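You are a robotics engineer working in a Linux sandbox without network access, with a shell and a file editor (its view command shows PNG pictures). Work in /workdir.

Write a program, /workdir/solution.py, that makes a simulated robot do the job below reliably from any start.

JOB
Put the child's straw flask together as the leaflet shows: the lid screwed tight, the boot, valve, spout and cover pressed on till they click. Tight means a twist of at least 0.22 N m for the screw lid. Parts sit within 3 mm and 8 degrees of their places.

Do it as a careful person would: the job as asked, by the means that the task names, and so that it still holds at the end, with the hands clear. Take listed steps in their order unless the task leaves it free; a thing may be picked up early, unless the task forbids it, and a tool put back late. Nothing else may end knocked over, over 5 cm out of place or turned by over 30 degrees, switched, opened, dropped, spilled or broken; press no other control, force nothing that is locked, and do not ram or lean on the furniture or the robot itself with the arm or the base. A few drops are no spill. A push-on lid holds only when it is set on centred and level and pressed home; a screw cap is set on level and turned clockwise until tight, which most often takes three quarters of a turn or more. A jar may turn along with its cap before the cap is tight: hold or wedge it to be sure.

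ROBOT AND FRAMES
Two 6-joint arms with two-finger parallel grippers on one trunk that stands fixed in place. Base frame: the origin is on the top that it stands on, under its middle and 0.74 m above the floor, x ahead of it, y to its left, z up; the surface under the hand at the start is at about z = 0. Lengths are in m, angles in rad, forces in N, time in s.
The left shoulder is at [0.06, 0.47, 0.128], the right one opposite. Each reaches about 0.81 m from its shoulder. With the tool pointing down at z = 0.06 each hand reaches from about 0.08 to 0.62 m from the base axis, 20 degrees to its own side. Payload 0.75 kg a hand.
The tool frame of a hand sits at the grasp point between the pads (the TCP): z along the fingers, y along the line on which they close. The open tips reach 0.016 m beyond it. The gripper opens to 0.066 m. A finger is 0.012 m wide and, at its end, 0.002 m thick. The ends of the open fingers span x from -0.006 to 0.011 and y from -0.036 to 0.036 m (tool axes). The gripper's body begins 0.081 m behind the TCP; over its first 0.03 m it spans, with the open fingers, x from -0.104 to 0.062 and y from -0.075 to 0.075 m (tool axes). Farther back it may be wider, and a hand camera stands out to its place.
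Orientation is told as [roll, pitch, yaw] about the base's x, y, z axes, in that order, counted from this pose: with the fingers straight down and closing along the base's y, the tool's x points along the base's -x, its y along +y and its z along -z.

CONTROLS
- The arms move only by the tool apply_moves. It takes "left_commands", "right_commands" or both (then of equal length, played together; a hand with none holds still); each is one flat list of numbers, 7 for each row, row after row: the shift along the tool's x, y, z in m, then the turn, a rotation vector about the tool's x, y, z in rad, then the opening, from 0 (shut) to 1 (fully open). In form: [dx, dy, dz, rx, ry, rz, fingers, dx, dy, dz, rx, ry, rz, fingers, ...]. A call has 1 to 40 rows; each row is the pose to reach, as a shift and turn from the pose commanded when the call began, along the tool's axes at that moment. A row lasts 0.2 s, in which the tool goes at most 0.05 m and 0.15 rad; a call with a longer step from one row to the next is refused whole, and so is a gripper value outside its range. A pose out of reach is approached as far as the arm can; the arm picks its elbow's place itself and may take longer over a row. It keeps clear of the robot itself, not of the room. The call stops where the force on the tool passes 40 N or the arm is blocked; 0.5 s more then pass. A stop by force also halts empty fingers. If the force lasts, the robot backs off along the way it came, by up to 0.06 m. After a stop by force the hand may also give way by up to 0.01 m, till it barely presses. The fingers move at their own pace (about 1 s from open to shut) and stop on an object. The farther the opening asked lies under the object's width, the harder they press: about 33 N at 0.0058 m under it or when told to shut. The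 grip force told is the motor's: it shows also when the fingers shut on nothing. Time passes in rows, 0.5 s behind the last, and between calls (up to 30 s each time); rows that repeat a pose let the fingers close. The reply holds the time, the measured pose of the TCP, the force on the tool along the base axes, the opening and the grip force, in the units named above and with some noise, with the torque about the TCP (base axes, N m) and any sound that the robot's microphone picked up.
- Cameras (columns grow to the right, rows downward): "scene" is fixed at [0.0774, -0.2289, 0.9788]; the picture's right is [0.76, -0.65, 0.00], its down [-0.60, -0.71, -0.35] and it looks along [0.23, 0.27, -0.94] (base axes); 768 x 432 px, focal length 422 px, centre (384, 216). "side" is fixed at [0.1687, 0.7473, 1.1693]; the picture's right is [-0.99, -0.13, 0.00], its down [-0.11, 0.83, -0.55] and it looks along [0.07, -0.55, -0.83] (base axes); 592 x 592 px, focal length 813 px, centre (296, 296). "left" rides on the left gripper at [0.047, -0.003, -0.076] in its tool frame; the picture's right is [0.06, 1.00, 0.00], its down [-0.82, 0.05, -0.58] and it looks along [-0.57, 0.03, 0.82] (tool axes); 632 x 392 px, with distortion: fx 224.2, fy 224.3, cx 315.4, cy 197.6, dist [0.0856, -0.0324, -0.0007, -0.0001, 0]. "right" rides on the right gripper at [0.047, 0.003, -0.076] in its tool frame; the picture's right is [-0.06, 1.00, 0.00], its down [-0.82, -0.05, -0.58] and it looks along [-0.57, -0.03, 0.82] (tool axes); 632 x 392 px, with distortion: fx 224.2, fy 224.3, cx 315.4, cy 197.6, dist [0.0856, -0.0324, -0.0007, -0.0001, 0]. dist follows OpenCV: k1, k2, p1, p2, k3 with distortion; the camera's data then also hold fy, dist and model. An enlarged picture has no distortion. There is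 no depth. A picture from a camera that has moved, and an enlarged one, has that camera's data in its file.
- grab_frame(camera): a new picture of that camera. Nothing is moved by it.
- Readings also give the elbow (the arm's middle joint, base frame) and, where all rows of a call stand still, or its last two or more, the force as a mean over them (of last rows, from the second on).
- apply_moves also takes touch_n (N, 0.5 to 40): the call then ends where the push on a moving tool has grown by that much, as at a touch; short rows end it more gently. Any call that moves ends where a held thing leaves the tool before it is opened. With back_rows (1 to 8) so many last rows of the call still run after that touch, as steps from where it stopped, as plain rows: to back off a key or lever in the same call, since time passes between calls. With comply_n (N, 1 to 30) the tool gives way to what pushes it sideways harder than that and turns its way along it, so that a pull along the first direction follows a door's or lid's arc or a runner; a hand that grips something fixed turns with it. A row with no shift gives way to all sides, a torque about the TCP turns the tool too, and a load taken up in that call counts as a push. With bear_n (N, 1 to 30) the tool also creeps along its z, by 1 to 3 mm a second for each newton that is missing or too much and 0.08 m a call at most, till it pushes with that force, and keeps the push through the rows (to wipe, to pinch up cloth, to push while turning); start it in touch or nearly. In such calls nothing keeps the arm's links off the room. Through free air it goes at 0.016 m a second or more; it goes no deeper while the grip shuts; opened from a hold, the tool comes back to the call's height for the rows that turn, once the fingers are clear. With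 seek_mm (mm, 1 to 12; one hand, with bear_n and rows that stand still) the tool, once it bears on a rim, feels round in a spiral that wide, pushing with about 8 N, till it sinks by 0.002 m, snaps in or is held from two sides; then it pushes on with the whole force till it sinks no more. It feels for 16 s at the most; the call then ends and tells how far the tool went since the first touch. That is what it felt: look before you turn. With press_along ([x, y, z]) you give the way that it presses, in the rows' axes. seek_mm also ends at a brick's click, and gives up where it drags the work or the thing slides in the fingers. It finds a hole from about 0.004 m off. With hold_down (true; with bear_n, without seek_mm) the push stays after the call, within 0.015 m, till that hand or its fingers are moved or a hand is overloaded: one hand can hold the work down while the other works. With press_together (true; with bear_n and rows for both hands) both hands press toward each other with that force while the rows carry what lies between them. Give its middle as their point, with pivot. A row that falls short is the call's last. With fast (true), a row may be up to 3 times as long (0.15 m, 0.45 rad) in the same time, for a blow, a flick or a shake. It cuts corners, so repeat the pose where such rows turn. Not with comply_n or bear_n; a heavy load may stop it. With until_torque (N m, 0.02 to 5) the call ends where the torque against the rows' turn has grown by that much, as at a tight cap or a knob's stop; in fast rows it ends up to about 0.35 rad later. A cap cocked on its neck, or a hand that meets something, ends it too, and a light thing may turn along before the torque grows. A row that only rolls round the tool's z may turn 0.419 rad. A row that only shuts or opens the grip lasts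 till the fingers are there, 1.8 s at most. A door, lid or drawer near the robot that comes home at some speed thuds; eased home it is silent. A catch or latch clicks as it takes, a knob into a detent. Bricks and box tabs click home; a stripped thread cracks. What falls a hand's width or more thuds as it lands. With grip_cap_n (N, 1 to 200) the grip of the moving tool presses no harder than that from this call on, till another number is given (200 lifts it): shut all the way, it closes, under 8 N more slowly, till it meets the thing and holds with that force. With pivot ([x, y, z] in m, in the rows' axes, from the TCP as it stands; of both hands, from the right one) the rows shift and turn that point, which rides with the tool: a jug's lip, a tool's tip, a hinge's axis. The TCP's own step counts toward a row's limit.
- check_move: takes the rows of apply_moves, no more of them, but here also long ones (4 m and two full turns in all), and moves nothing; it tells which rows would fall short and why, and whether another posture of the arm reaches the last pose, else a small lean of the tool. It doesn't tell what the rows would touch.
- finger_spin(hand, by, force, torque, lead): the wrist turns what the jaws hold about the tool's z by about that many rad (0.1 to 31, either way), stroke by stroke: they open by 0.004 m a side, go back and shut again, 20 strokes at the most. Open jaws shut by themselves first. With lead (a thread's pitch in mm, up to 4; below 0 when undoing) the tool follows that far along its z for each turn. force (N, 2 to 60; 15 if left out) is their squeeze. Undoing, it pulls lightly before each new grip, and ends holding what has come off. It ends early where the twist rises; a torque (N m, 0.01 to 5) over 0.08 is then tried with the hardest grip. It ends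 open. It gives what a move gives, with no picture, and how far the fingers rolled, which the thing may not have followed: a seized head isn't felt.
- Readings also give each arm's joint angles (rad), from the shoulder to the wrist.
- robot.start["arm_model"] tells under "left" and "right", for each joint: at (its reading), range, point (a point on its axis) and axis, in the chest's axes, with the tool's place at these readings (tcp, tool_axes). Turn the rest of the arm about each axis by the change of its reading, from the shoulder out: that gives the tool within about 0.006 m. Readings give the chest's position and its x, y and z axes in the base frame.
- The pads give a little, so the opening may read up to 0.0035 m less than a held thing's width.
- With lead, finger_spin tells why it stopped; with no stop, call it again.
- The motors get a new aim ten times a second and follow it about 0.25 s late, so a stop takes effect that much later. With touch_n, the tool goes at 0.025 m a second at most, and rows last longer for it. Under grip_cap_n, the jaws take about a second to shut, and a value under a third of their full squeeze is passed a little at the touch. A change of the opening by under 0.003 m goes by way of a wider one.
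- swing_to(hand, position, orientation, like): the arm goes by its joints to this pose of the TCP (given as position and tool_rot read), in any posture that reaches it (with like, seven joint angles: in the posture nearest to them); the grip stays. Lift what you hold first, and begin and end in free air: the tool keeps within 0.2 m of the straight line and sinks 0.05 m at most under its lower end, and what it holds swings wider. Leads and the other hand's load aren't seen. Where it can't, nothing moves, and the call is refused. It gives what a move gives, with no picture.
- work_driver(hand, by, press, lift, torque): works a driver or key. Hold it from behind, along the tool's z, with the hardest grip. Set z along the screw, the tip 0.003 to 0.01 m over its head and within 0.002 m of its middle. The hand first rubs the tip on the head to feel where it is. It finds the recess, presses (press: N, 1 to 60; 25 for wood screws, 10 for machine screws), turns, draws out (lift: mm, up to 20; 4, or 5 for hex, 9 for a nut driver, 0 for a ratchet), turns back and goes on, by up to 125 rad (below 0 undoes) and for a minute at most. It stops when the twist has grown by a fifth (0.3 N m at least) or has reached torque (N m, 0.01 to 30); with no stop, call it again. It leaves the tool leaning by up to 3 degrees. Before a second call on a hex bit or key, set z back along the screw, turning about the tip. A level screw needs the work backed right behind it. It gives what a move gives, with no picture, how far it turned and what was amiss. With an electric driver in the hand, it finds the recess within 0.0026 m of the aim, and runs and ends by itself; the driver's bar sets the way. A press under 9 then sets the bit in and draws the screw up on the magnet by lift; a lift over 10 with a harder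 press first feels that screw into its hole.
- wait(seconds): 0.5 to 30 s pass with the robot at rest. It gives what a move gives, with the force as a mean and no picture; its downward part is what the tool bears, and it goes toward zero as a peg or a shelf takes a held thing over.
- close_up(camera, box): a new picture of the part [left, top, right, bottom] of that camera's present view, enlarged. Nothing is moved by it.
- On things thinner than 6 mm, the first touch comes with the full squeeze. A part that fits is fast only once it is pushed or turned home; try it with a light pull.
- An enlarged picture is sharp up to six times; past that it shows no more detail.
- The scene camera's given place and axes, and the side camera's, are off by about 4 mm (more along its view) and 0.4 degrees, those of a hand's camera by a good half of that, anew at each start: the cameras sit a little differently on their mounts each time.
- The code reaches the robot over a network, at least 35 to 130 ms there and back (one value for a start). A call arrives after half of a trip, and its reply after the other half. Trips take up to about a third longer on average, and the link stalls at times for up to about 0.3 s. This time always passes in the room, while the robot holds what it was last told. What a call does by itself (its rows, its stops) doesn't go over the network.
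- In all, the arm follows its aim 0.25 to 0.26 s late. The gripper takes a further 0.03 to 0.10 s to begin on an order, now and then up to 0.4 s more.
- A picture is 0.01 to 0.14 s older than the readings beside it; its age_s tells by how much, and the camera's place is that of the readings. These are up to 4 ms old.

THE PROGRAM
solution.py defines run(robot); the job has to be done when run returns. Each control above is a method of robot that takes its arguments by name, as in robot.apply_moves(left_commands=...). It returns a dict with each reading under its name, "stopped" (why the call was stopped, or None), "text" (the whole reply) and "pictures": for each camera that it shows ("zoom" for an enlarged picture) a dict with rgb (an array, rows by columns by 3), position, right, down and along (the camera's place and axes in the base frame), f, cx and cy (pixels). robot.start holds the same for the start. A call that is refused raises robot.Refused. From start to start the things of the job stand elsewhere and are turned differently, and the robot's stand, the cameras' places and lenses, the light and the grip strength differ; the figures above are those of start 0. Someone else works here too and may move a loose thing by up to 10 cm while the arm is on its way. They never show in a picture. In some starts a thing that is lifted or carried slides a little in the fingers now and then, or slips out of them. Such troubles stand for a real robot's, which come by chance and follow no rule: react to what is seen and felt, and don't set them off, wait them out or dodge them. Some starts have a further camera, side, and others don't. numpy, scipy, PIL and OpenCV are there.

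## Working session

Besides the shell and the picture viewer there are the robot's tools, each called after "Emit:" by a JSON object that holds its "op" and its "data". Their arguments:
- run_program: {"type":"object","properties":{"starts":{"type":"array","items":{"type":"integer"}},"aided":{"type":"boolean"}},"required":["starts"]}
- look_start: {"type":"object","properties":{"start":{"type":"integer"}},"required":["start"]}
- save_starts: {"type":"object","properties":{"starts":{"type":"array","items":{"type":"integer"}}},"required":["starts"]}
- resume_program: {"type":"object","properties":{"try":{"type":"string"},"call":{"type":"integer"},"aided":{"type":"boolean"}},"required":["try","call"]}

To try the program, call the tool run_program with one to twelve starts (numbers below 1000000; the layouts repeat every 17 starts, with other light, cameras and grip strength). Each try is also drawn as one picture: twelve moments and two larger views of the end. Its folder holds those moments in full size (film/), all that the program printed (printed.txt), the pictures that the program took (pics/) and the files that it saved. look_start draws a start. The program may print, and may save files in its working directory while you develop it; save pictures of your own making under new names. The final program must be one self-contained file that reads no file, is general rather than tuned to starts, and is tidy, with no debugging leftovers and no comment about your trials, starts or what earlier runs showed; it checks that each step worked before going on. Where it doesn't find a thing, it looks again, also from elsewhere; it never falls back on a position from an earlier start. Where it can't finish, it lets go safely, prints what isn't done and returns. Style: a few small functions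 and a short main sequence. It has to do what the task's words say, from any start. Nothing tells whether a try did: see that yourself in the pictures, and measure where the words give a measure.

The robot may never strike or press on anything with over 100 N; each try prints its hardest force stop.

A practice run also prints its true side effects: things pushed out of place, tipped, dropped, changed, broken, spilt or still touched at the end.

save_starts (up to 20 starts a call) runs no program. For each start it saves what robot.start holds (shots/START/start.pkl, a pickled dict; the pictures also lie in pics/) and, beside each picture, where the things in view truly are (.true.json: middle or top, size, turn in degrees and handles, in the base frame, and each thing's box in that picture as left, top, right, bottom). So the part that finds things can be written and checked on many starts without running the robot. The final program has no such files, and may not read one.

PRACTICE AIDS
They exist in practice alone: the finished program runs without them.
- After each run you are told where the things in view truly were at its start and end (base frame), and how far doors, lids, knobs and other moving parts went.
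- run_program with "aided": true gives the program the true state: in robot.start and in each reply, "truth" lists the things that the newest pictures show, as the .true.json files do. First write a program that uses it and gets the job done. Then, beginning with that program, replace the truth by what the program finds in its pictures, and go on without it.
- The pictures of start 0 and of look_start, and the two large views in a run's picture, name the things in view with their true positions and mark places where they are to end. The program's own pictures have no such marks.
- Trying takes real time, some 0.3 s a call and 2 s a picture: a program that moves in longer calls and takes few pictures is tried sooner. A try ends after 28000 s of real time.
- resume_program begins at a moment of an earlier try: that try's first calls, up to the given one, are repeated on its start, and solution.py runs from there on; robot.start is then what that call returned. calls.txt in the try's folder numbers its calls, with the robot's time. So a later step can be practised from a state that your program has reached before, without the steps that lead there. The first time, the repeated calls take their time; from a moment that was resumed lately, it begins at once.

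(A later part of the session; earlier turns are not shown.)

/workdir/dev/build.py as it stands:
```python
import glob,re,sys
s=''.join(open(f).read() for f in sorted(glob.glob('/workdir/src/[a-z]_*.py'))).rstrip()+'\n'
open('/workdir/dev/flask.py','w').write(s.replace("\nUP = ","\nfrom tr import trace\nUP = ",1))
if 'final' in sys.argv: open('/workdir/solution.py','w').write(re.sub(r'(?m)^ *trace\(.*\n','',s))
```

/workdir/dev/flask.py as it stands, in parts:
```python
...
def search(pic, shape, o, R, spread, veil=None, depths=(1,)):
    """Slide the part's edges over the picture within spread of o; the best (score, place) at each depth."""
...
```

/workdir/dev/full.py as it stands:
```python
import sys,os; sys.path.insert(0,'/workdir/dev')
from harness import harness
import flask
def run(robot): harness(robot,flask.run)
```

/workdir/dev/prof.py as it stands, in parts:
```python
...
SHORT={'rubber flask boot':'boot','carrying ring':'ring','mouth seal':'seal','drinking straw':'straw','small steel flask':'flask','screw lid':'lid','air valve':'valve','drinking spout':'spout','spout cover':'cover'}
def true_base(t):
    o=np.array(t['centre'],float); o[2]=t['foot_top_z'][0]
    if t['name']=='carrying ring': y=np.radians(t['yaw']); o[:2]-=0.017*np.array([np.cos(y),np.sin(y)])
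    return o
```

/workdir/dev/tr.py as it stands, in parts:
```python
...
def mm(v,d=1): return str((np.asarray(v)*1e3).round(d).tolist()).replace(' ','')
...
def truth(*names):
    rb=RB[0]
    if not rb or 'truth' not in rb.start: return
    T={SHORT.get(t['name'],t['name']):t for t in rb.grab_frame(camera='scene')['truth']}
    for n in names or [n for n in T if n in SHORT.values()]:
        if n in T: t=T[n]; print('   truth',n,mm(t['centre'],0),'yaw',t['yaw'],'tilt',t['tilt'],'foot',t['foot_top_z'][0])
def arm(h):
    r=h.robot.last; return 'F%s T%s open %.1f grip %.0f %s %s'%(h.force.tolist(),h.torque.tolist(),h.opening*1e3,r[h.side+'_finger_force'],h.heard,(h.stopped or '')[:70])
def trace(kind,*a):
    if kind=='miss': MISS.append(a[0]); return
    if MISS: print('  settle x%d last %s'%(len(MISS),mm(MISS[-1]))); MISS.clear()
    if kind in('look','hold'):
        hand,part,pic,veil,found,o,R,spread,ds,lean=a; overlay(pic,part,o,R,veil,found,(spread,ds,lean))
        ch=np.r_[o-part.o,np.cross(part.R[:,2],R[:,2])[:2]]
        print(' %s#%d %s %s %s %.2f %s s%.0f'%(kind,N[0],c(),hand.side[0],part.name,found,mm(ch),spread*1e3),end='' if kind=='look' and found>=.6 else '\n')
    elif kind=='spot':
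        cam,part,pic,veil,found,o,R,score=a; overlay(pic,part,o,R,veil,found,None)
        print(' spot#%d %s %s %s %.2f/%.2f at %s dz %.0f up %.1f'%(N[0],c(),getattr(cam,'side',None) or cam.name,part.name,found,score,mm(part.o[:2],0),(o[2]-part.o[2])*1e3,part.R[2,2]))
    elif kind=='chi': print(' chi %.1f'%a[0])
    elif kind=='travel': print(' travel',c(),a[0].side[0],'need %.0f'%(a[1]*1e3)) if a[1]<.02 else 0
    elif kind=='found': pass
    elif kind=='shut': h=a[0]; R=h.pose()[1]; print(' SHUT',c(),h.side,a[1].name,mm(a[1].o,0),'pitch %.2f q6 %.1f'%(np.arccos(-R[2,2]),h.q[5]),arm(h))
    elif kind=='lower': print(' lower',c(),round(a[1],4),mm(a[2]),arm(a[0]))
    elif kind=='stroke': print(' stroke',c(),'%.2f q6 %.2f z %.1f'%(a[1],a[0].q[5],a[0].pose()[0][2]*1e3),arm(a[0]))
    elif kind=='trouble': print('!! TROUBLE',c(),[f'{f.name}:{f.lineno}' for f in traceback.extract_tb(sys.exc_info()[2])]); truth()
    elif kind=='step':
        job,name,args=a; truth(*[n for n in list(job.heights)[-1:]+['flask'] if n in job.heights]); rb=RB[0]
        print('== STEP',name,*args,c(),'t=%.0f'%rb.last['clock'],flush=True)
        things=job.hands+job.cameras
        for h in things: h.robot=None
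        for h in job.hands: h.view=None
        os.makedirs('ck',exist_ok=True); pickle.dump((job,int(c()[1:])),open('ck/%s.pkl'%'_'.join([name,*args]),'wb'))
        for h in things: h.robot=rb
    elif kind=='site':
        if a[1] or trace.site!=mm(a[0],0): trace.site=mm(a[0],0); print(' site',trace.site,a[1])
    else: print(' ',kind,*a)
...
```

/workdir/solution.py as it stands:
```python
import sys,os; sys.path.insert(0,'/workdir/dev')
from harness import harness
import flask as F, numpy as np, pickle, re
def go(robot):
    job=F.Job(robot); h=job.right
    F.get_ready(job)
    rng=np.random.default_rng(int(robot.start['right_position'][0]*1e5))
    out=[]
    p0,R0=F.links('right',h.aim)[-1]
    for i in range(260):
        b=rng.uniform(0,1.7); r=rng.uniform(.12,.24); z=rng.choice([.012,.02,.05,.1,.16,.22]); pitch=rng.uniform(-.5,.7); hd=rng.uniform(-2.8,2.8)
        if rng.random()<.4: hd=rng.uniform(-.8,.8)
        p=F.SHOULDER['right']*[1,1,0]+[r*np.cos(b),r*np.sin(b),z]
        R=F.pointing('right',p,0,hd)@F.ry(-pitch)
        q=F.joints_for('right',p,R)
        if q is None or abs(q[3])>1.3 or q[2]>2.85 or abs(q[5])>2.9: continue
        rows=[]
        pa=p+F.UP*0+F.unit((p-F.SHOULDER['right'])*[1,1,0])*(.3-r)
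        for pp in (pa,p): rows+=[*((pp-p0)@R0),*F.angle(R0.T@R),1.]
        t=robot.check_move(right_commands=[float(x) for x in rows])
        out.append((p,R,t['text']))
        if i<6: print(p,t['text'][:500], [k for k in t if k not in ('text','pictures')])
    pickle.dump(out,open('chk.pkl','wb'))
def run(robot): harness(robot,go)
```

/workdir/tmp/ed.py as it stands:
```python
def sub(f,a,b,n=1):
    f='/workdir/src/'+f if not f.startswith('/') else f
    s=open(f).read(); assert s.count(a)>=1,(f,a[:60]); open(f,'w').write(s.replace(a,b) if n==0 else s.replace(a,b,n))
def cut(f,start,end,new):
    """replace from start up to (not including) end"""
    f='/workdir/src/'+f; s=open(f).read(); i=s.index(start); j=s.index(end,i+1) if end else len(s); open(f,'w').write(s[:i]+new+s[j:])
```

```bash
cd /workdir && python3 - <<'E'
import sys; sys.path.insert(0,'tmp')
from ed import *
sub('/workdir/dev/tr.py',"""    for n in names or [n for n in T if n in SHORT.values()]:
        if n in T: t=T[n]; print('   truth',n,mm(t['centre'],0),'yaw',t['yaw'],'tilt',t['tilt'],'foot',t['foot_top_z'][0])
""","""    print('   truth',*['%s(%.0f,%.0f,%.0f%s)'%(n,*(true_base(t)[:2]*1e3),t['foot_top_z'][0]*1e3,' TILT%d'%t['tilt'] if t['tilt']>1 else '') for n,t in T.items() if n in (names or SHORT.values())])
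""")
sub('/workdir/dev/tr.py',"if a[1]<.02 else 0","if a[1]<.004 else 0")
E
cat > dev/sum.py <<'E'
"""summary of a run: python3 dev/sum.py 028"""
import sys,glob,re,pickle,numpy as np
for d in sorted(glob.glob('/workdir/runs/%s_*'%sys.argv[1]),key=lambda d:int(d.split('start')[1])):
    n=int(d.split('start')[1]); L=open(d+'/out.txt').read().split('\n'); step=''; ev=[]
    for i,l in enumerate(L):
        if l.startswith('== STEP'): step=' '.join(l.split()[2:-2]).replace('mount ','')
        if l.startswith('!! TROUBLE'): ev.append('   [%s %s] %s @%s'%(step,l.split()[2],L[i-1].split('  ')[-1][-110:],','.join(re.findall(r"'(\w+):",l)[2:5])))
    print('%d (L%d) %s | last step: %s'%(n,n%17,L[-2][:90],step)); 
    for e in ev[:int(sys.argv[2]) if len(sys.argv)>2 else 4]: print(e)
    if len(ev)>4: print('   ... %d troubles'%len(ev))
E
python3 dev/build.py; cp dev/full.py solution.py
```

```text
(no output)
```

Emit:
{"op": "run_program", "data": {"starts": [100,101,102,103,104,105,106,107,108,109,110,111], "aided": true}}

```text
start 100: the program ran to its end; ended at 689 s after 392 calls; force stops 0; side effects: none; picture: runs/028_start100/film.png
truly, at the start (base frame, m): rubber flask boot middle [0.096, -0.181, 0.011], turned 155.0 degrees; carrying ring middle [0.464, 0.332, 0.005], turned 60.0 degrees; mouth seal middle [0.167, 0.031, 0.006], turned 131.0 degrees; drinking straw middle [0.464, -0.264, 0.07], turned 122.0 degrees; small steel flask middle [0.365, 0.12, 0.058], turned 168.0 degrees; screw lid middle [0.309, -0.177, 0.019], turned 56.0 degrees; air valve middle [0.22, 0.169, 0.006], turned -145.0 degrees; drinking spout middle [0.563, -0.23, 0.017], turned -22.0 degrees; spout cover middle [0.356, 0.009, 0.023], turned -91.0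 degrees; straw holder middle [0.464, -0.264, 0.018], turned -52.0 degrees; straw flask leaflet middle [0.642, 0.015, 0.133], turned -88.0 degrees
truly, at the end (base frame, m): rubber flask boot middle [0.201, -0.126, 0.011], turned 135.0 degrees; carrying ring middle [0.19, -0.138, 0.099], turned -134.0 degrees; mouth seal middle [0.201, -0.125, 0.118], turned 88.0 degrees; drinking straw middle [0.201, -0.126, 0.086], turned 166.0 degrees; small steel flask middle [0.201, -0.126, 0.062], turned -96.0 degrees; screw lid middle [0.201, -0.126, 0.125], turned 69.0 degrees; air valve middle [0.207, -0.11, 0.143], turned 3.0 degrees; drinking spout middle [0.201, -0.126, 0.154], turned -104.0 degrees; spout cover middle [0.201, -0.126, 0.153], turned -81.0 degrees; straw holder middle [0.464, -0.264, 0.018], turned -52.0 degrees

start 101: the program ran to its end; ended at 762 s after 437 calls; force stops 0; side effects: none; picture: runs/028_start101/film.png
truly, at the start (base frame, m): rubber flask boot middle [0.154, -0.209, 0.011], turned 21.0 degrees; carrying ring middle [0.139, 0.156, 0.005], turned -85.0 degrees; mouth seal middle [0.243, 0.374, 0.006], turned 26.0 degrees; drinking straw middle [0.11, -0.323, 0.07], turned 95.0 degrees; small steel flask middle [0.148, -0.092, 0.058], turned -59.0 degrees; screw lid middle [0.171, 0.264, 0.019], turned -148.0 degrees; air valve middle [0.254, 0.047, 0.006], turned 93.0 degrees; drinking spout middle [-0.074, -0.1, 0.017], turned -137.0 degrees; spout cover middle [0.184, 0.008, 0.023], turned 13.0 degrees; straw flask leaflet middle [0.446, 0.065, 0.133], turned -92.0 degrees; round vase middle [0.46, -0.38, 0.095], turned -70.0 degrees; straw holder middle [0.11, -0.323, 0.018], turned -79.0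 degrees; photo frame middle [0.483, 0.461, 0.104], turned -78.0 degrees
truly, at the end (base frame, m): rubber flask boot middle [0.193, -0.183, 0.011], turned 31.0 degrees; carrying ring middle [0.179, -0.174, 0.099], turned 143.0 degrees; mouth seal middle [0.193, -0.183, 0.118], turned -25.0 degrees; drinking straw middle [0.192, -0.183, 0.086], turned 140.0 degrees; small steel flask middle [0.193, -0.183, 0.062], turned -156.0 degrees; screw lid middle [0.193, -0.183, 0.125], turned 66.0 degrees; air valve middle [0.199, -0.167, 0.143], turned 10.0 degrees; drinking spout middle [0.193, -0.183, 0.154], turned 76.0 degrees; spout cover middle [0.193, -0.183, 0.153], turned -30.0 degrees; photo frame middle [0.483, 0.461, 0.104], turned -78.0 degrees; round vase middle [0.46, -0.38, 0.095], turned -70.0 degrees; straw holder middle [0.11, -0.324, 0.018], turned -79.0 degrees

start 102: the program ran to its end; ended at 1006 s after 420 calls; force stops 0; side effects: kid valve is still touched; picture: runs/028_start102/film.png
truly, at the start (base frame, m): rubber flask boot middle [0.196, -0.146, 0.011], turned -98.0 degrees; carrying ring middle [0.173, 0.333, 0.005], turned -13.0 degrees; mouth seal middle [0.42, 0.178, 0.006], turned -131.0 degrees; drinking straw middle [0.464, -0.258, 0.07], turned 113.0 degrees; small steel flask middle [0.209, 0.032, 0.058], turned -92.0 degrees; screw lid middle [0.291, 0.205, 0.019], turned 23.0 degrees; air valve middle [0.495, 0.148, 0.006], turned -126.0 degrees; drinking spout middle [0.236, 0.092, 0.017], turned -83.0 degrees; spout cover middle [0.316, 0.021, 0.023], turned -157.0 degrees; straw holder middle [0.464, -0.258, 0.018], turned -61.0 degrees; straw flask leaflet middle [0.626, 0.158, 0.133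], turned -91.0 degrees; round vase middle [0.66, -0.33, 0.095], turned -70.0 degrees
truly, at the end (base frame, m): rubber flask boot middle [0.134, -0.101, 0.031], turned -92.0 degrees; carrying ring middle [0.044, -0.117, 0.024], turned -90.0 degrees; mouth seal middle [0.027, -0.102, 0.028], turned 90.0 degrees; drinking straw middle [0.058, -0.103, 0.025], turned -95.0 degrees; small steel flask middle [0.083, -0.101, 0.029], turned 91.0 degrees; screw lid middle [0.02, -0.101, 0.028], turned -88.0 degrees; air valve middle [0.266, 0.477, 0.321], turned -138.0 degrees; drinking spout middle [0.236, 0.092, 0.017], turned -83.0 degrees; spout cover middle [0.316, 0.021, 0.023], turned -157.0 degrees; straw holder middle [0.463, -0.258, 0.018], turned -61.0 degrees
, line 1626, in run
    attempt(job, mount, name)
    ~~~~~~~^^^^^^^^^^^^^^^^^^
  File "/workdir/dev/flask.py", line 1618, in attempt
    raise Trouble('too many tries')
flask.Trouble: too many tries

start 103: the program ran to its end; ended at 894 s after 464 calls; force stops 0; side effects: none; picture: runs/028_start103/film.png
truly, at the start (base frame, m): rubber flask boot middle [0.207, 0.075, 0.011], turned 77.0 degrees; carrying ring middle [0.1, 0.248, 0.005], turned 55.0 degrees; mouth seal middle [0.368, 0.238, 0.006], turned -77.0 degrees; drinking straw middle [0.347, -0.321, 0.07], turned 75.0 degrees; small steel flask middle [0.239, 0.392, 0.058], turned -58.0 degrees; screw lid middle [0.272, -0.083, 0.019], turned -91.0 degrees; air valve middle [0.43, -0.363, 0.006], turned -74.0 degrees; drinking spout middle [0.339, -0.027, 0.017], turned -1.0 degrees; spout cover middle [0.197, -0.279, 0.023], turned 47.0 degrees; straw flask leaflet middle [0.536, 0.058, 0.133], turned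 -91.0 degrees; straw holder middle [0.347, -0.321, 0.018], turned -99.0 degrees; photo frame middle [0.633, 0.461, 0.104], turned -78.0 degrees
truly, at the end (base frame, m): rubber flask boot middle [0.176, -0.17, 0.011], turned 67.0 degrees; carrying ring middle [0.163, -0.181, 0.099], turned -141.0 degrees; mouth seal middle [0.176, -0.17, 0.118], turned 97.0 degrees; drinking straw middle [0.177, -0.17, 0.086], turned 108.0 degrees; small steel flask middle [0.176, -0.17, 0.062], turned 68.0 degrees; screw lid middle [0.176, -0.17, 0.125], turned -115.0 degrees; air valve middle [0.169, -0.186, 0.143], turned -141.0 degrees; drinking spout middle [0.176, -0.17, 0.154], turned 30.0 degrees; spout cover middle [0.176, -0.17, 0.153], turned -160.0 degrees; straw holder middle [0.347, -0.321, 0.018], turned -99.0 degrees; photo frame middle [0.633, 0.461, 0.104], turned -78.0 degrees; round vase middle [0.61, -0.38, 0.095], turned -70.0 degrees

start 104: the program ran to its end; ended at 856 s after 495 calls; force stops 1, the hardest at 40 N; side effects: none; picture: runs/028_start104/film.png
truly, at the start (base frame, m): rubber flask boot middle [0.209, 0.081, 0.011], turned 7.0 degrees; carrying ring middle [0.229, 0.339, 0.005], turned -152.0 degrees; mouth seal middle [0.126, 0.164, 0.006], turned -39.0 degrees; drinking straw middle [0.248, -0.361, 0.07], turned 52.0 degrees; small steel flask middle [0.097, 0.286, 0.058], turned -39.0 degrees; screw lid middle [0.239, -0.256, 0.019], turned -59.0 degrees; air valve middle [0.193, -0.034, 0.006], turned 175.0 degrees; drinking spout middle [0.228, -0.013, 0.017], turned 175.0 degrees; spout cover middle [0.081, -0.275, 0.023], turned 15.0 degrees; straw flask leaflet middle [0.432, 0.091, 0.133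], turned -95.0 degrees; photo frame middle [0.533, 0.461, 0.104], turned -78.0 degrees; straw holder middle [0.248, -0.361, 0.018], turned -122.0 degrees; round vase middle [0.51, -0.38, 0.095], turned -70.0 degrees
truly, at the end (base frame, m): rubber flask boot middle [0.191, -0.181, 0.011], turned -17.0 degrees; carrying ring middle [0.176, -0.188, 0.099], turned -153.0 degrees; mouth seal middle [0.192, -0.181, 0.118], turned -76.0 degrees; drinking straw middle [0.192, -0.181, 0.086], turned 88.0 degrees; small steel flask middle [0.191, -0.181, 0.062], turned 91.0 degrees; screw lid middle [0.191, -0.181, 0.125], turned -91.0 degrees; air valve middle [0.191, -0.199, 0.144], turned 174.0 degrees; drinking spout middle [0.191, -0.181, 0.154], turned 165.0 degrees; spout cover middle [0.191, -0.181, 0.153], turned -68.0 degrees; straw holder middle [0.248, -0.361, 0.018], turned -122.0 degrees; photo frame middle [0.533, 0.461, 0.104], turned -78.0 degrees; round vase middle [0.51, -0.38, 0.095], turned -70.0 degrees

start 105: the program ran to its end; ended at 569 s after 338 calls; force stops 0; side effects: none; picture: runs/028_start105/film.png
truly, at the start (base frame, m): rubber flask boot middle [0.267, -0.178, 0.011], turned 148.0 degrees; carrying ring middle [0.329, 0.215, 0.005], turned -4.0 degrees; mouth seal middle [0.419, 0.188, 0.006], turned 116.0 degrees; drinking straw middle [0.386, -0.318, 0.07], turned 65.0 degrees; small steel flask middle [0.298, -0.007, 0.058], turned -156.0 degrees; screw lid middle [0.148, 0.002, 0.019], turned -157.0 degrees; air valve middle [0.212, 0.044, 0.006], turned 156.0 degrees; drinking spout middle [0.308, -0.3, 0.017], turned 49.0 degrees; spout cover middle [0.33, -0.454, 0.023], turned 12.0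 degrees; straw holder middle [0.386, -0.318, 0.018], turned -109.0 degrees; straw flask leaflet middle [0.586, -0.042, 0.133], turned -87.0 degrees; round vase middle [0.61, -0.43, 0.095], turned -70.0 degrees
truly, at the end (base frame, m): rubber flask boot middle [0.26, -0.18, 0.011], turned 107.0 degrees; carrying ring middle [0.245, -0.185, 0.099], turned -161.0 degrees; mouth seal middle [0.261, -0.18, 0.118], turned 174.0 degrees; drinking straw middle [0.26, -0.18, 0.086], turned 90.0 degrees; small steel flask middle [0.26, -0.18, 0.062], turned 121.0 degrees; screw lid middle [0.26, -0.18, 0.125], turned 120.0 degrees; air valve middle [0.252, -0.165, 0.143], turned -174.0 degrees; drinking spout middle [0.26, -0.18, 0.154], turned 172.0 degrees; spout cover middle [0.26, -0.18, 0.153], turned -50.0 degrees; straw holder middle [0.385, -0.318, 0.018], turned -109.0 degrees; round vase middle [0.61, -0.43, 0.095], turned -70.0 degrees; photo frame middle [0.633, 0.411, 0.104], turned -78.0 degrees

start 106: the program ran to its end; ended at 592 s after 359 calls; force stops 0; side effects: none; picture: runs/028_start106/film.png
truly, at the start (base frame, m): rubber flask boot middle [0.225, -0.16, 0.011], turned 138.0 degrees; carrying ring middle [0.235, 0.308, 0.005], turned 41.0 degrees; mouth seal middle [0.248, -0.069, 0.006], turned -156.0 degrees; drinking straw middle [0.232, -0.423, 0.07], turned 115.0 degrees; small steel flask middle [0.234, 0.081, 0.058], turned -167.0 degrees; screw lid middle [0.035, -0.2, 0.019], turned -136.0 degrees; air valve middle [0.316, -0.165, 0.006], turned -135.0 degrees; drinking spout middle [0.303, 0.041, 0.017], turned -102.0 degrees; spout cover middle [0.262, -0.271, 0.023], turned -25.0 degrees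; photo frame middle [0.583, 0.361, 0.104], turned -78.0 degrees; straw holder middle [0.232, -0.426, 0.018], turned -59.0 degrees; straw flask leaflet middle [0.5, -0.041, 0.133], turned -85.0 degrees; round vase middle [0.56, -0.48, 0.095], turned -70.0 degrees; salt mill middle [0.57, 0.8, 0.09], turned -90.0 degrees
truly, at the end (base frame, m): rubber flask boot middle [0.161, -0.2, 0.011], turned 57.0 degrees; carrying ring middle [0.167, -0.216, 0.099], turned -69.0 degrees; mouth seal middle [0.162, -0.2, 0.118], turned 118.0 degrees; drinking straw middle [0.161, -0.2, 0.086], turned 172.0 degrees; small steel flask middle [0.161, -0.2, 0.062], turned 65.0 degrees; screw lid middle [0.161, -0.2, 0.125], turned 110.0 degrees; air valve middle [0.156, -0.184, 0.143], turned 179.0 degrees; drinking spout middle [0.161, -0.2, 0.154], turned 179.0 degrees; spout cover middle [0.161, -0.2, 0.153], turned 100.0 degrees; straw holder middle [0.23, -0.427, 0.018], turned -60.0 degrees; round vase middle [0.56, -0.48, 0.095], turned -70.0 degrees; photo frame middle [0.583, 0.361, 0.104], turned -78.0 degrees

start 107: the program ran to its end; ended at 638 s after 369 calls; force stops 0; side effects: none; picture: runs/028_start107/film.png
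truly, at the start (base frame, m): rubber flask boot middle [0.074, -0.323, 0.011], turned 82.0 degrees; carrying ring middle [0.092, 0.181, 0.005], turned -78.0 degrees; mouth seal middle [0.224, 0.136, 0.006], turned -130.0 degrees; drinking straw middle [0.284, -0.371, 0.07], turned 60.0 degrees; small steel flask middle [0.176, -0.219, 0.058], turned -20.0 degrees; screw lid middle [0.207, -0.088, 0.019], turned -15.0 degrees; air valve middle [0.312, -0.064, 0.006], turned 51.0 degrees; drinking spout middle [0.235, -0.284, 0.017], turned -113.0 degrees; spout cover middle [0.183, 0.009, 0.023], turned -170.0 degrees; photo frame middle [0.533, 0.361, 0.104], turned -78.0 degrees; straw holder middle [0.284, -0.371, 0.018], turned -114.0 degrees; round vase middle [0.51, -0.48, 0.095], turned -70.0 degrees; salt mill middle [0.52, 0.8, 0.09], turned -90.0 degrees; straw flask leaflet middle [0.469, -0.058, 0.133], turned -88.0 degrees
truly, at the end (base frame, m): rubber flask boot middle [0.227, -0.16, 0.011], turned 4.0 degrees; carrying ring middle [0.211, -0.167, 0.099], turned -157.0 degrees; mouth seal middle [0.227, -0.16, 0.118], turned -174.0 degrees; drinking straw middle [0.227, -0.16, 0.086], turned 89.0 degrees; small steel flask middle [0.227, -0.16, 0.062], turned -63.0 degrees; screw lid middle [0.227, -0.16, 0.125], turned -64.0 degrees; air valve middle [0.234, -0.176, 0.144], turned -4.0 degrees; drinking spout middle [0.227, -0.16, 0.154], turned 29.0 degrees; spout cover middle [0.227, -0.16, 0.153], turned -180.0 degrees; straw holder middle [0.284, -0.371, 0.018], turned -114.0 degrees; round vase middle [0.51, -0.48, 0.095], turned -70.0 degrees; photo frame middle [0.533, 0.361, 0.104], turned -78.0 degrees

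start 108: the program ran to its end; ended at 600 s after 342 calls; force stops 0; side effects: none; picture: runs/028_start108/film.png
truly, at the start (base frame, m): rubber flask boot middle [0.301, 0.042, 0.011], turned 180.0 degrees; carrying ring middle [0.123, 0.023, 0.005], turned -179.0 degrees; mouth seal middle [0.137, 0.133, 0.006], turned -104.0 degrees; drinking straw middle [0.208, -0.406, 0.07], turned 120.0 degrees; small steel flask middle [0.227, 0.31, 0.058], turned -17.0 degrees; screw lid middle [0.26, -0.307, 0.019], turned -176.0 degrees; air valve middle [0.307, -0.392, 0.006], turned -113.0 degrees; drinking spout middle [0.291, -0.119, 0.017], turned 151.0 degrees; spout cover middle [0.257, -0.215, 0.023], turned -13.0 degrees; round vase middle [0.56, -0.43, 0.095], turned -70.0 degrees; straw flask leaflet middle [0.514, 0.001, 0.133], turned -89.0 degrees; straw holder middle [0.208, -0.406, 0.018], turned -54.0 degrees; photo frame middle [0.583, 0.411, 0.104], turned -78.0 degrees
truly, at the end (base frame, m): rubber flask boot middle [0.176, -0.127, 0.011], turned 34.0 degrees; carrying ring middle [0.161, -0.135, 0.099], turned -153.0 degrees; mouth seal middle [0.175, -0.127, 0.118], turned -152.0 degrees; drinking straw middle [0.176, -0.127, 0.086], turned -177.0 degrees; small steel flask middle [0.176, -0.127, 0.062], turned -88.0 degrees; screw lid middle [0.176, -0.127, 0.125], turned 172.0 degrees; air valve middle [0.159, -0.124, 0.143], turned 121.0 degrees; drinking spout middle [0.176, -0.127, 0.154], turned 19.0 degrees; spout cover middle [0.176, -0.127, 0.153], turned -27.0 degrees; straw holder middle [0.209, -0.406, 0.018], turned -54.0 degrees; photo frame middle [0.583, 0.411, 0.104], turned -78.0 degrees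; round vase middle [0.56, -0.43, 0.095], turned -70.0 degrees

start 109: the program ran to its end; ended at 559 s after 341 calls; force stops 0; side effects: none; picture: runs/028_start109/film.png
truly, at the start (base frame, m): rubber flask boot middle [0.416, -0.168, 0.011], turned 33.0 degrees; carrying ring middle [0.256, 0.295, 0.005], turned -106.0 degrees; mouth seal middle [0.373, 0.141, 0.006], turned 86.0 degrees; drinking straw middle [0.371, -0.302, 0.07], turned 67.0 degrees; small steel flask middle [0.218, 0.097, 0.058], turned -160.0 degrees; screw lid middle [0.271, -0.166, 0.019], turned -74.0 degrees; air valve middle [0.346, -0.075, 0.006], turned -7.0 degrees; drinking spout middle [0.317, 0.007, 0.017], turned 98.0 degrees; spout cover middle [0.175, -0.226, 0.023], turned -57.0 degrees; straw holder middle [0.371, -0.302, 0.018], turned -107.0 degrees; straw flask leaflet middle [0.589, -0.083, 0.133], turned -90.0 degrees; round vase middle [0.61, -0.43, 0.095], turned -70.0 degrees
truly, at the end (base frame, m): rubber flask boot middle [0.172, -0.078, 0.011], turned -62.0 degrees; carrying ring middle [0.17, -0.094, 0.099], turned -98.0 degrees; mouth seal middle [0.172, -0.078, 0.118], turned 22.0 degrees; drinking straw middle [0.172, -0.077, 0.086], turned -10.0 degrees; small steel flask middle [0.172, -0.078, 0.062], turned -180.0 degrees; screw lid middle [0.172, -0.078, 0.125], turned -54.0 degrees; air valve middle [0.182, -0.091, 0.143], turned 71.0 degrees; drinking spout middle [0.172, -0.078, 0.154], turned -174.0 degrees; spout cover middle [0.172, -0.078, 0.153], turned -141.0 degrees; straw holder middle [0.369, -0.303, 0.018], turned -107.0 degrees; round vase middle [0.61, -0.43, 0.095], turned -70.0 degrees; photo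 frame middle [0.633, 0.411, 0.104], turned -78.0 degrees

start 110: the program ran to its end; ended at 1293 s after 410 calls; force stops 2, the hardest at 42 N; side effects: kid lid is still touched; kid ring does not stay where it was left; kid flask does not stay where it was left; kid seal does not stay where it was left; kid boot does not stay where it was left; picture: runs/028_start110/film.png
truly, at the start (base frame, m): rubber flask boot middle [0.165, 0.109, 0.011], turned -78.0 degrees; carrying ring middle [0.218, 0.228, 0.005], turned -26.0 degrees; mouth seal middle [0.244, 0.054, 0.006], turned -102.0 degrees; drinking straw middle [0.259, -0.452, 0.07], turned 112.0 degrees; small steel flask middle [0.359, -0.132, 0.058], turned 47.0 degrees; screw lid middle [0.27, -0.179, 0.019], turned -82.0 degrees; air valve middle [0.295, 0.036, 0.006], turned 164.0 degrees; drinking spout middle [0.325, -0.279, 0.017], turned 61.0 degrees; spout cover middle [0.138, -0.187, 0.023], turned 106.0 degrees; straw flask leaflet middle [0.552, -0.003, 0.133], turned -89.0 degrees; photo frame middle [0.583, 0.361, 0.104], turned -78.0 degrees; straw holder middle [0.259, -0.452, 0.018], turned -62.0 degrees; round vase middle [0.56, -0.48, 0.095], turned -70.0 degrees
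truly, at the end (base frame, m): rubber flask boot middle [0.202, -0.077, 0.014], turned -179.0 degrees; carrying ring middle [0.225, -0.077, 0.103], turned -61.0 degrees; drinking straw middle [0.259, -0.452, 0.07], turned 112.0 degrees; small steel flask middle [0.211, -0.069, 0.067], turned 51.0 degrees; screw lid middle [0.223, -0.057, 0.133], turned -1.0 degrees; air valve middle [0.295, 0.036, 0.006], turned 164.0 degrees; drinking spout middle [0.325, -0.279, 0.017], turned 61.0 degrees; spout cover middle [0.138, -0.187, 0.023], turned 106.0 degrees; straw flask leaflet middle [0.552, -0.003, 0.133], turned -89.0 degrees; photo frame middle [0.583, 0.361, 0.104], turned -78.0 degrees; straw holder middle [0.259, -0.452, 0.018], turned -62.0 degrees
, line 1626, in run
    attempt(job, mount, name)
    ~~~~~~~^^^^^^^^^^^^^^^^^^
  File "/workdir/dev/flask.py", line 1618, in attempt
    raise Trouble('too many tries')
flask.Trouble: too many tries

start 111: the program ran to its end; ended at 676 s after 414 calls; force stops 0; side effects: none; picture: runs/028_start111/film.png
truly, at the start (base frame, m): rubber flask boot middle [0.338, -0.1, 0.011], turned 24.0 degrees; carrying ring middle [0.365, 0.166, 0.005], turned 122.0 degrees; mouth seal middle [0.178, 0.174, 0.006], turned -53.0 degrees; drinking straw middle [0.395, -0.401, 0.07], turned 95.0 degrees; small steel flask middle [0.24, 0.065, 0.058], turned -146.0 degrees; screw lid middle [0.246, -0.37, 0.019], turned 71.0 degrees; air valve middle [0.417, 0.051, 0.006], turned 57.0 degrees; drinking spout middle [0.308, -0.206, 0.017], turned 118.0 degrees; spout cover middle [0.182, -0.065, 0.023], turned 31.0 degrees; straw flask leaflet middle [0.596, -0.024, 0.133], turned -96.0 degrees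; straw holder middle [0.395, -0.401, 0.018], turned -79.0 degrees
truly, at the end (base frame, m): rubber flask boot middle [0.232, -0.142, 0.011], turned 3.0 degrees; carrying ring middle [0.232, -0.159, 0.099], turned -87.0 degrees; mouth seal middle [0.231, -0.142, 0.118], turned -95.0 degrees; drinking straw middle [0.231, -0.142, 0.086], turned 146.0 degrees; small steel flask middle [0.232, -0.142, 0.062], turned 138.0 degrees; screw lid middle [0.232, -0.142, 0.125], turned 86.0 degrees; air valve middle [0.233, -0.125, 0.143], turned 69.0 degrees; drinking spout middle [0.232, -0.142, 0.154], turned 162.0 degrees; spout cover middle [0.232, -0.142, 0.153], turned -13.0 degrees; straw holder middle [0.394, -0.401, 0.018], turned -79.0 degrees
```

```bash
cd /workdir; python3 dev/sum.py 028
```

```text
100 (L15) END 393 calls 1294 s real 118 cpu | last step: cover
   [flask c35] the fingers missed the stack @clear_site,move,pick
   [ring c100] the left hand has no clear way @fetch,pick,close_on
101 (L16) END 438 calls 1431 s real 97 cpu | last step: cover
   [flask c45] the fingers missed the stack @clear_site,move,pick
102 (L0) flask.Trouble: too many tries | last step: valve
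   [find_lid_peg c226] the left arm was stopped: out of reach @use,park,travel
   [valve c295] row 1 steps farther than a row can; nothing moved @line_up,study,travel
   [valve c334] the flask is not where it was @line_up,study
   [valve c350] the stack is not where it was @clear_site,move,pick
   ... 8 troubles
103 (L1) END 465 calls 1754 s real 163 cpu | last step: cover
   [flask c55] the flask is not where it was @line_up,study
   [flask c95] the flask is not where it was @line_up,study
   [flask c117] the flask is not where it was @line_up,study
   [flask c155] the flask is not where it was @line_up,study
   ... 5 troubles
104 (L2) END 496 calls 1645 s real 174 cpu | last step: cover
   [flask c63] settle x3 last [-4.0,-11.0,-31.9] @clear_site,move_aside,move
105 (L3) END 339 calls 1095 s real 50 cpu | last step: cover
106 (L4) END 360 calls 1214 s real 81 cpu | last step: cover
   [flask c35] the fingers missed the stack @clear_site,move,pick
107 (L5) END 370 calls 1369 s real 130 cpu | last step: cover
   [find_lid_peg c241] the left arm was stopped: out of reach @use,park,travel
108 (L6) END 343 calls 1141 s real 58 cpu | last step: cover
109 (L7) END 342 calls 1102 s real 56 cpu | last step: cover
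110 (L8) flask.Trouble: too many tries | last step: lid
   [seal c117] the fingers missed the seal @fetch,pick,close_on
   [lid c190] the lid is not home @
   [lid c212] no hand gets at the stack @clear_site,move_aside
   [lid c231] no hand gets at the stack @clear_site,move_aside
   ... 8 troubles
111 (L9) END 415 calls 1457 s real 130 cpu | last step: cover
   [find_lid_peg c258] the left arm was stopped: out of reach @use,park,travel
```

```bash
cd /workdir; sed -n '/STEP mount seal/,/c212/p' runs/028_start110/out.txt | grep -v 'spot#' | cut -c1-250 | head -60
```

```text
== STEP mount seal c98 t=149
 look#29 c102 r seal 0.92 [0.6,2.6,1.2,7.6,14.9] s22 chi 3.2
 look#30 c104 r seal 0.80 [-0.2,0.0,-0.3,-0.3,2.2] s4 chi 0.3
  settle x11 last [-1.1,0.9,-1.6]
 SHUT c117 right seal [243.0,52.0,0.0] pitch 0.02 q6 -0.8 F[-1.3, -6.0, 0.9] T[0.0, -0.03, 0.0] open 0.0 grip 24 snap 
the fingers missed the seal
!! TROUBLE c117 ['attempt:1610', 'mount:1465', 'fetch:1360', 'pick:1290', 'close_on:1286']
   truth boot(203,-78,0) ring(203,-78,94) seal(244,54,0) straw(259,-452,5) flask(203,-78,4) lid(270,-179,0) valve(295,36,0) spout(325,-279,0) cover(138,-187,0)
 look#41 c137 r seal 0.94 [0.5,-5.6,-0.1,19.2,1.1] s21 chi 2.9
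 look#42 c139 r seal 0.80 [-0.3,-0.1,-0.1,-6.9,2.9] s4 chi 2.0
  settle x4 last [0.5,-0.4,1.4]
 SHUT c143 right seal [243.0,53.0,0.0] pitch 0.00 q6 -0.8 F[-1.8, -4.1, 2.2] T[0.19, 0.0, -0.03] open 41.0 grip 31 snap 
 hold#43 c145 r seal 0.83 [-0.1,-0.4,-0.5,-9.5,-0.5] s12
 look#44 c146 r stack 0.75 [-1.1,1.2,0.1,0.9,-2.7] s20 chi 0.3
 look#45 c148 r stack 0.75 [0.0,-0.2,0.4,0.4,2.8] s5 chi 1.0
 hold#46 c150 r seal 0.86 [-0.2,-0.7,-0.1,-7.7,-1.3] s12
  settle x6 last [0.2,-0.3,0.8]
 lower c156 0.116 [0.3,0.4,-0.7] F[0.0, 1.1, 2.3] T[-0.14, 0.08, -0.01] open 41.0 grip 31  
 hold#47 c160 r seal 0.75 [-0.3,0.6,0.1,12.0,-15.4] s6
  sits seal [ 0.51 -0.45] 0.6 1.1
   truth seal(203,-78,112) flask(203,-78,4)
== STEP mount lid c161 t=296
 look#48 c163 r lid 0.86 [-0.1,-4.9,-1.1,-3.0,-4.1] s19 chi 2.5
 look#49 c165 r lid 0.90 [0.1,-0.4,0.1,1.3,-1.5] s4 chi 0.7
  settle x7 last [-0.5,0.7,2.1]
 SHUT c173 right lid [268.0,-179.0,-0.0] pitch 0.01 q6 1.2 F[0.5, 1.0, -0.4] T[0.05, 0.02, -0.01] open 55.0 grip 31  
 hold#50 c175 r lid 0.93 [-0.8,0.0,-2.7,-3.2,7.4] s12
 look#51 c176 r stack 0.71 [-0.2,0.4,1.0,-1.2,-4.0] s15 chi 1.1
 look#52 c178 r stack 0.63 [0.4,0.1,-0.6,-0.6,3.5] s5 chi 2.9
 hold#53 c180 r lid 0.92 [0.2,-0.7,-0.2,-3.0,2.6] s12
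  settle x4 last [-0.1,0.5,0.1]
 lower c185 0.117 [0.5,0.5,0.6] F[-1.2, -3.0, 0.4] T[-0.06, 0.06, 0.02] open 55.0 grip 31  
 lower c186 0.112 [0.8,1.7,1.3] F[0.4, 2.1, 5.7] T[-0.19, 0.11, 0.02] open 55.0 grip 31  
 hold#54 c190 r lid 0.93 [-1.2,-2.7,-1.2,2.2,-0.5] s6
  sits lid [-6.66  6.16] 0.0 0.1
the lid is not home
!! TROUBLE c190 ['attempt:1610', 'mount:1481']
   truth boot(203,-81,0) ring(202,-81,94) seal(203,-81,112) straw(259,-452,5) flask(203,-81,4) lid(203,-81,112) valve(295,36,0) spout(325,-279,0) cover(138,-187,0)
```

```bash
cd /workdir && sed -n '/STEP find_lid_peg/,/TROUBLE c350/p' runs/028_start102/out.txt | cut -c1-250 | head -80
```

```text
== STEP find_lid_peg c225 t=400
the left arm was stopped: out of reach
!! TROUBLE c226 ['attempt:1610', 'find_lid_peg:1598', 'use:1194', 'park:1205', 'travel:913', 'follow:589']
   truth boot(190,-148,0) ring(190,-147,94) seal(190,-147,112) straw(464,-258,5) flask(190,-148,4) lid(190,-148,106) valve(495,148,0) spout(236,92,0) cover(316,21,0)
 spot#54 c237 scene stack 0.87/0.87 at [202.0,-150.0] dz -4 up 1.0
 spot#55 c238 scene straw 0.97/0.97 at [476.0,-261.0] dz -41 up 1.0
 spot#56 c239 scene valve 0.64/0.40 at [656.0,153.0] dz -79 up 0.0
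 spot#57 c240 scene valve 0.62/0.42 at [668.0,149.0] dz -34 up 0.0
 spot#58 c241 scene valve 0.48/0.29 at [662.0,151.0] dz -28 up 1.0
 spot#59 c242 scene valve 0.65/0.41 at [661.0,148.0] dz -80 up 0.0
 spot#60 c243 scene spout 0.91/0.91 at [251.0,87.0] dz -10 up 1.0
 spot#61 c244 scene cover 0.97/0.97 at [329.0,19.0] dz -5 up 1.0
 spot#62 c246 side valve 0.98/0.98 at [486.0,158.0] dz -36 up 0.0
 look#63 c248 r stack 0.81 [-4.5,1.3,-1.2,0.4,-1.9] s19 chi 1.8
 look#64 c250 r stack 0.86 [1.1,0.4,0.4,0.6,1.6] s4 chi 6.6
  peg 268 0.64 0.34
   truth flask(190,-148,4) lid(190,-148,106)
== STEP mount straw c251 t=479
 look#65 c253 r straw 0.98 [1.5,-1.9,-9.0,3.8,-36.9] s22 chi 13.9
 look#66 c255 r straw 0.99 [0.8,2.5,-2.1,3.8,-6.0] s7 chi 19.0
  settle x8 last [0.4,0.7,-0.8]
 SHUT c263 right straw [475.0,-261.0,3.0] pitch 0.04 q6 0.1 F[1.0, 0.8, 5.9] T[-0.04, 0.14, 0.02] open 10.3 grip 32  
 hold#67 c265 r straw 0.99 [-2.6,-4.6,1.6,-35.7,26.6] s12
 look#68 c266 r stack 0.83 [-1.6,-0.3,0.1,-1.3,1.0] s15 chi 0.2
 look#69 c268 r stack 0.79 [-1.0,-0.8,0.9,2.1,2.2] s5 chi 5.7
 hold#70 c270 r straw 0.98 [-0.1,0.2,-0.8,-2.8,-0.0] s12
 look#71 c271 r stack 0.85 [-0.3,0.2,0.2,0.9,-0.4] s4 chi 1.9
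  settle x7 last [0.1,-0.0,0.5]
 lower c278 0.137 [-0.6,0.3,-0.8] F[0.9, 4.8, 3.2] T[-0.14, 0.02, -0.03] open 10.1 grip 32  
 lower c279 0.031 [0.7,-0.7,0.0] F[0.5, 0.6, 5.0] T[-0.14, 0.05, -0.01] open 10.1 grip 32  
 hold#72 c283 r straw 0.96 [0.7,2.4,-6.3,-0.5,1.7] s6
  sits straw [-2.42 -4.69] 0.3 0.1
   truth straw(189,-148,21) flask(190,-148,4)
== STEP mount valve c284 t=522
 look#73 c287 l valve 0.65 [15.6,-6.1,-4.3,9.3,4.3] s20 chi 18.1
 look#74 c289 l valve 0.60 [13.8,-9.5,-36.8,0.1,0.0] s6
 look#75 c291 l valve 0.48 [4.2,-0.1,-8.7,48.9,26.2] s6
  settle x4 last [0.7,-0.5,0.3]
 SHUT c295 left valve [498.0,154.0,6.0] pitch 0.01 q6 0.5 F[5.8, -2.5, 8.2] T[0.14, 0.05, -0.06] open 10.6 grip 32  
row 1 steps farther than a row can; nothing moved
!! TROUBLE c295 ['attempt:1610', 'mount:1468', 'line_up:1399', 'study:1376', 'travel:913', 'follow:587', 'send:572', 'f:14', 'call:67', '_answer:53']
   truth boot(190,-148,0) ring(190,-147,94) seal(189,-148,112) straw(189,-148,21) flask(190,-148,4) lid(190,-148,106) valve(499,150,0) spout(236,92,0) cover(316,21,0)
 spot#76 c300 scene stack 0.82/0.82 at [203.0,-152.0] dz -3 up 1.0
 spot#77 c301 scene stack 0.48/0.28 at [715.0,367.0] dz 55 up 0.0
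 spot#78 c302 scene stack 0.32/0.32 at [687.0,493.0] dz -66 up 0.0
 spot#79 c303 scene stack 0.40/0.24 at [-214.0,33.0] dz -70 up 0.0
 spot#80 c304 scene spout 0.90/0.90 at [251.0,87.0] dz -11 up 1.0
 spot#81 c305 scene cover 0.96/0.96 at [329.0,19.0] dz -5 up 1.0
 hold#82 c308 l valve 0.63 [6.2,-7.4,4.6,14.0,-66.5] s12
 look#83 c309 l stack 0.67 [-4.3,3.5,-1.4,10.5,-6.1] s20 chi 2.1
 look#84 c311 l stack 0.64 [0.4,2.3,0.5,8.8,11.1] s7 chi 8.0
  peg 220 0.93 0.75
 hold#85 c313 l valve 0.60 [1.0,0.3,0.0,17.6,-0.1] s12
 look#86 c314 l stack 0.78 [0.4,0.0,0.1,2.0,-5.7] s4 chi 0.8
  settle x8 last [0.0,-0.7,0.8]
 lower c324 0.138 [-1.4,-0.4,-6.5] F[1.9, 0.1, 9.3] T[-0.01, 0.04, 0.05] open 10.6 grip 32  
 hold#87 c327 l valve 0.68 [1.1,-0.1,0.1,10.9,-3.4] s12
 look#88 c328 l stack 0.73 [0.5,-0.9,0.1,-1.0,-6.1] s15 chi 0.5
 look#89 c330 l stack 0.08 [-16.1,16.1,1.7,-0.3,-0.4] s5
 look#90 c332 l stack 0.00 [0.0,0.0,0.0,0.0,0.0] s5
 look#91 c334 l stack 0.06 [-3.5,-5.5,-6.6,0.3,0.3] s5
the flask is not where it was
!! TROUBLE c334 ['attempt:1610', 'mount:1468', 'line_up:1399', 'study:1384']
   truth boot(134,-101,-13 TILT91) ring(44,-100,-14 TILT91) seal(27,-102,4 TILT91) straw(58,-103,12 TILT87) flask(83,-101,-10 TILT91) lid(20,-101,-10 TILT91) valve(89,-144,175 TILT90) spout(236,92,0) cover(316,21,0)
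 spot#92 c339 scene stack 0.79/0.79 at [159.0,-107.0] dz -4 up 0.0
 spot#93 c340 scene stack 0.49/0.24 at [715.0,367.0] dz 94 up 0.0
 spot#94 c341 scene stack 0.35/0.35 at [685.0,489.0] dz 14 up 0.0
 spot#95 c342 scene stack 0.40/0.26 at [45.0,-97.0] dz -121 up 1.0
 spot#96 c343 scene spout 0.90/0.90 at [251.0,87.0] dz -11 up 1.0
 spot#97 c344 scene cover 0.97/0.97 at [330.0,16.0] dz -5 up 1.0
 site [240.0,-160.0,0.0] []
 look#98 c346 r stack 0.20 [-22.2,-0.8,-15.4,-0.1,1.0] s19
 look#99 c348 r stack 0.25 [-24.9,1.9,0.5,0.1,-1.8] s19
 look#100 c350 r stack 0.16 [-0.6,-8.0,27.8,0.0,2.4] s19
the stack is not where it was
!! TROUBLE c350 ['attempt:1610', 'mount:1464', 'clear_site:1346', 'move:1325', 'pick:1290', 'close_on:1274', 'approach:1267']
```

```bash
cd /workdir && grep -h -c 'left the tool' runs/028_*/calls.txt runs/028_*/out.txt | tr '\n' ' '; echo; python3 - <<'E'
import glob,re,numpy as np
for d in sorted(glob.glob('runs/028_*')):
    for l in open(d+'/out.txt'):
        m=re.search(r'hold#(\d+) (c\d+) (\w) (\w+) ([\d.]+) (\[.*?\]) s12',l)
        if m:
            v=np.array(eval(m.group(6)))
            if np.linalg.norm(v[:3])>4 or np.linalg.norm(v[3:])>40 or float(m.group(5))<.65: print(d[-3:],m.group(0))
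E
for s in 100 101 106; do grep -B7 -A1 'missed the stack' runs/028_start$s/out.txt | grep -v 'spot#\|truth' | cut -c1-200 | head -8; done; grep -B4 -A3 'TROUBLE c63' runs/028_start104/out.txt | cut -c1-250
```

```text
0 0 0 0 0 0 0 0 0 0 0 0 0 0 0 0 0 0 0 0 0 0 0 0 
100 hold#43 c128 l ring 0.84 [-0.3,-1.8,-0.2,42.7,2.0] s12
100 hold#53 c171 r seal 0.86 [0.0,0.9,-4.2,17.7,-29.2] s12
100 hold#71 c277 r straw 0.98 [-2.7,-5.3,1.1,-38.8,21.1] s12
101 hold#42 c140 r ring 0.62 [-1.1,0.1,-0.1,-5.3,-4.6] s12
101 hold#45 c145 r ring 0.62 [-0.9,-0.4,0.0,-2.3,3.0] s12
102 hold#67 c265 r straw 0.99 [-2.6,-4.6,1.6,-35.7,26.6] s12
102 hold#82 c308 l valve 0.63 [6.2,-7.4,4.6,14.0,-66.5] s12
102 hold#85 c313 l valve 0.60 [1.0,0.3,0.0,17.6,-0.1] s12
103 hold#123 c374 r straw 0.99 [-2.1,-4.6,2.0,-40.2,19.5] s12
104 hold#107 c236 l ring 0.83 [-2.8,-0.3,-0.5,36.9,43.9] s12
104 hold#138 c398 r straw 0.98 [-2.7,-7.9,0.5,-56.6,22.7] s12
106 hold#71 c261 r straw 0.85 [-0.6,-2.5,4.4,-36.1,2.7] s12
106 hold#74 c266 r straw 0.97 [0.7,1.3,-4.9,14.7,-7.9] s12
107 hold#44 c139 r seal 0.61 [0.0,-0.1,-0.2,-5.1,-0.7] s12
107 hold#68 c277 r straw 0.99 [-2.4,-6.4,1.1,-46.6,21.4] s12
109 hold#24 c82 l ring 0.58 [-0.1,-0.4,-0.2,1.3,-2.3] s12
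109 hold#27 c87 l ring 0.59 [-0.1,-0.4,0.1,1.1,-1.6] s12
110 hold#24 c76 l ring 0.62 [-1.9,-0.1,-0.4,-1.5,1.1] s12
110 hold#27 c81 l ring 0.62 [-0.9,-0.0,-0.1,-1.0,-1.2] s12
111 hold#34 c135 r seal 0.64 [0.8,-0.3,0.3,-3.9,3.1] s12
111 hold#37 c140 r seal 0.53 [-0.6,-0.7,0.2,-6.3,-0.1] s12
111 hold#42 c156 r seal 0.54 [-0.3,-1.5,0.1,-7.5,5.2] s12
111 hold#65 c291 r straw 0.96 [-2.6,-4.8,1.3,-29.6,20.5] s12
== STEP mount flask c17 t=7
 site [200.0,-120.0,0.0] []
 look#10 c19 r stack 0.90 [-5.4,6.4,-0.5,8.5,0.9] s39 chi 0.7
 look#11 c21 r stack 0.13 [10.2,-9.5,6.8,-24.7,0.7] s7
 look#12 c23 r stack 0.16 [-6.8,6.5,14.9,-0.3,0.4] s9
  settle x11 last [-0.0,0.6,1.5]
 SHUT c35 right stack [91.0,-176.0,-0.0] pitch 0.00 q6 0.1 F[0.5, 0.3, -2.9] T[0.12, 0.0, -0.04] open 0.0 grip 15  
the fingers missed the stack
 hold#15 c32 r cover 0.98 [0.3,0.8,0.1,-3.2,4.0] s12
  settle x2 last [0.5,-0.2,-0.8]
 look#16 c38 r stack 0.89 [2.2,4.9,-1.2,-6.7,0.0] s22 chi 1.7
 look#17 c40 r stack 0.10 [-11.3,1.8,18.9,12.7,-21.7] s5
 look#18 c42 r stack 0.14 [-7.4,8.8,11.4,26.1,0.8] s5
  settle x3 last [-0.3,0.3,-1.0]
 SHUT c45 right stack [153.0,-208.0,-0.0] pitch 0.01 q6 0.3 F[-0.5, 0.5, 2.6] T[-0.14, 0.05, 0.01] open 0.0 grip 15  
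the fingers missed the stack
== STEP mount flask c20 t=6
 site [180.0,-160.0,0.0] []
 look#13 c22 r stack 0.88 [1.2,-13.8,-4.0,-37.0,32.5] s40 chi 3.1
 look#14 c24 r stack 0.16 [12.3,3.0,5.9,24.6,1.8] s7
 look#15 c26 r stack 0.18 [1.5,-0.8,0.8,-3.6,4.6] s8
  settle x9 last [0.3,0.6,0.4]
 SHUT c35 right stack [229.0,-162.0,-0.0] pitch 0.01 q6 0.1 F[-1.1, 0.1, 1.1] T[-0.11, 0.08, -0.01] open 0.0 grip 20  
the fingers missed the stack
 look#24 c58 r spout 0.21 [-5.2,-6.4,10.5,12.2,21.5] s7
 look#25 c60 r spout 0.34 [6.6,-3.7,-0.8,25.4,0.5] s8
the right arm was stopped: stopped in row 3 (right hand): the force on the tool passed its limit at 40 N (the readings are from after the stop); the commanded pose is now the measured one
  settle x3 last [-4.0,-11.0,-31.9]
!! TROUBLE c63 ['attempt:1610', 'mount:1464', 'clear_site:1347', 'move_aside:1332', 'move:1325', 'pick:1290', 'close_on:1282', 'settle:613', 'glide:599', 'follow:589']
   truth boot(234,2,22 TILT16) ring(244,347,0) seal(126,164,0) straw(248,-361,5) flask(97,286,0) lid(52,-138,0) valve(193,-34,0) spout(230,-8,-1 TILT15) cover(81,-275,0)
 spot#26 c70 scene stack 0.89/0.89 at [237.0,-10.0] dz -1 up 1.0
 spot#27 c71 scene flask 0.93/0.93 at [105.0,290.0] dz 6 up 1.0
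```

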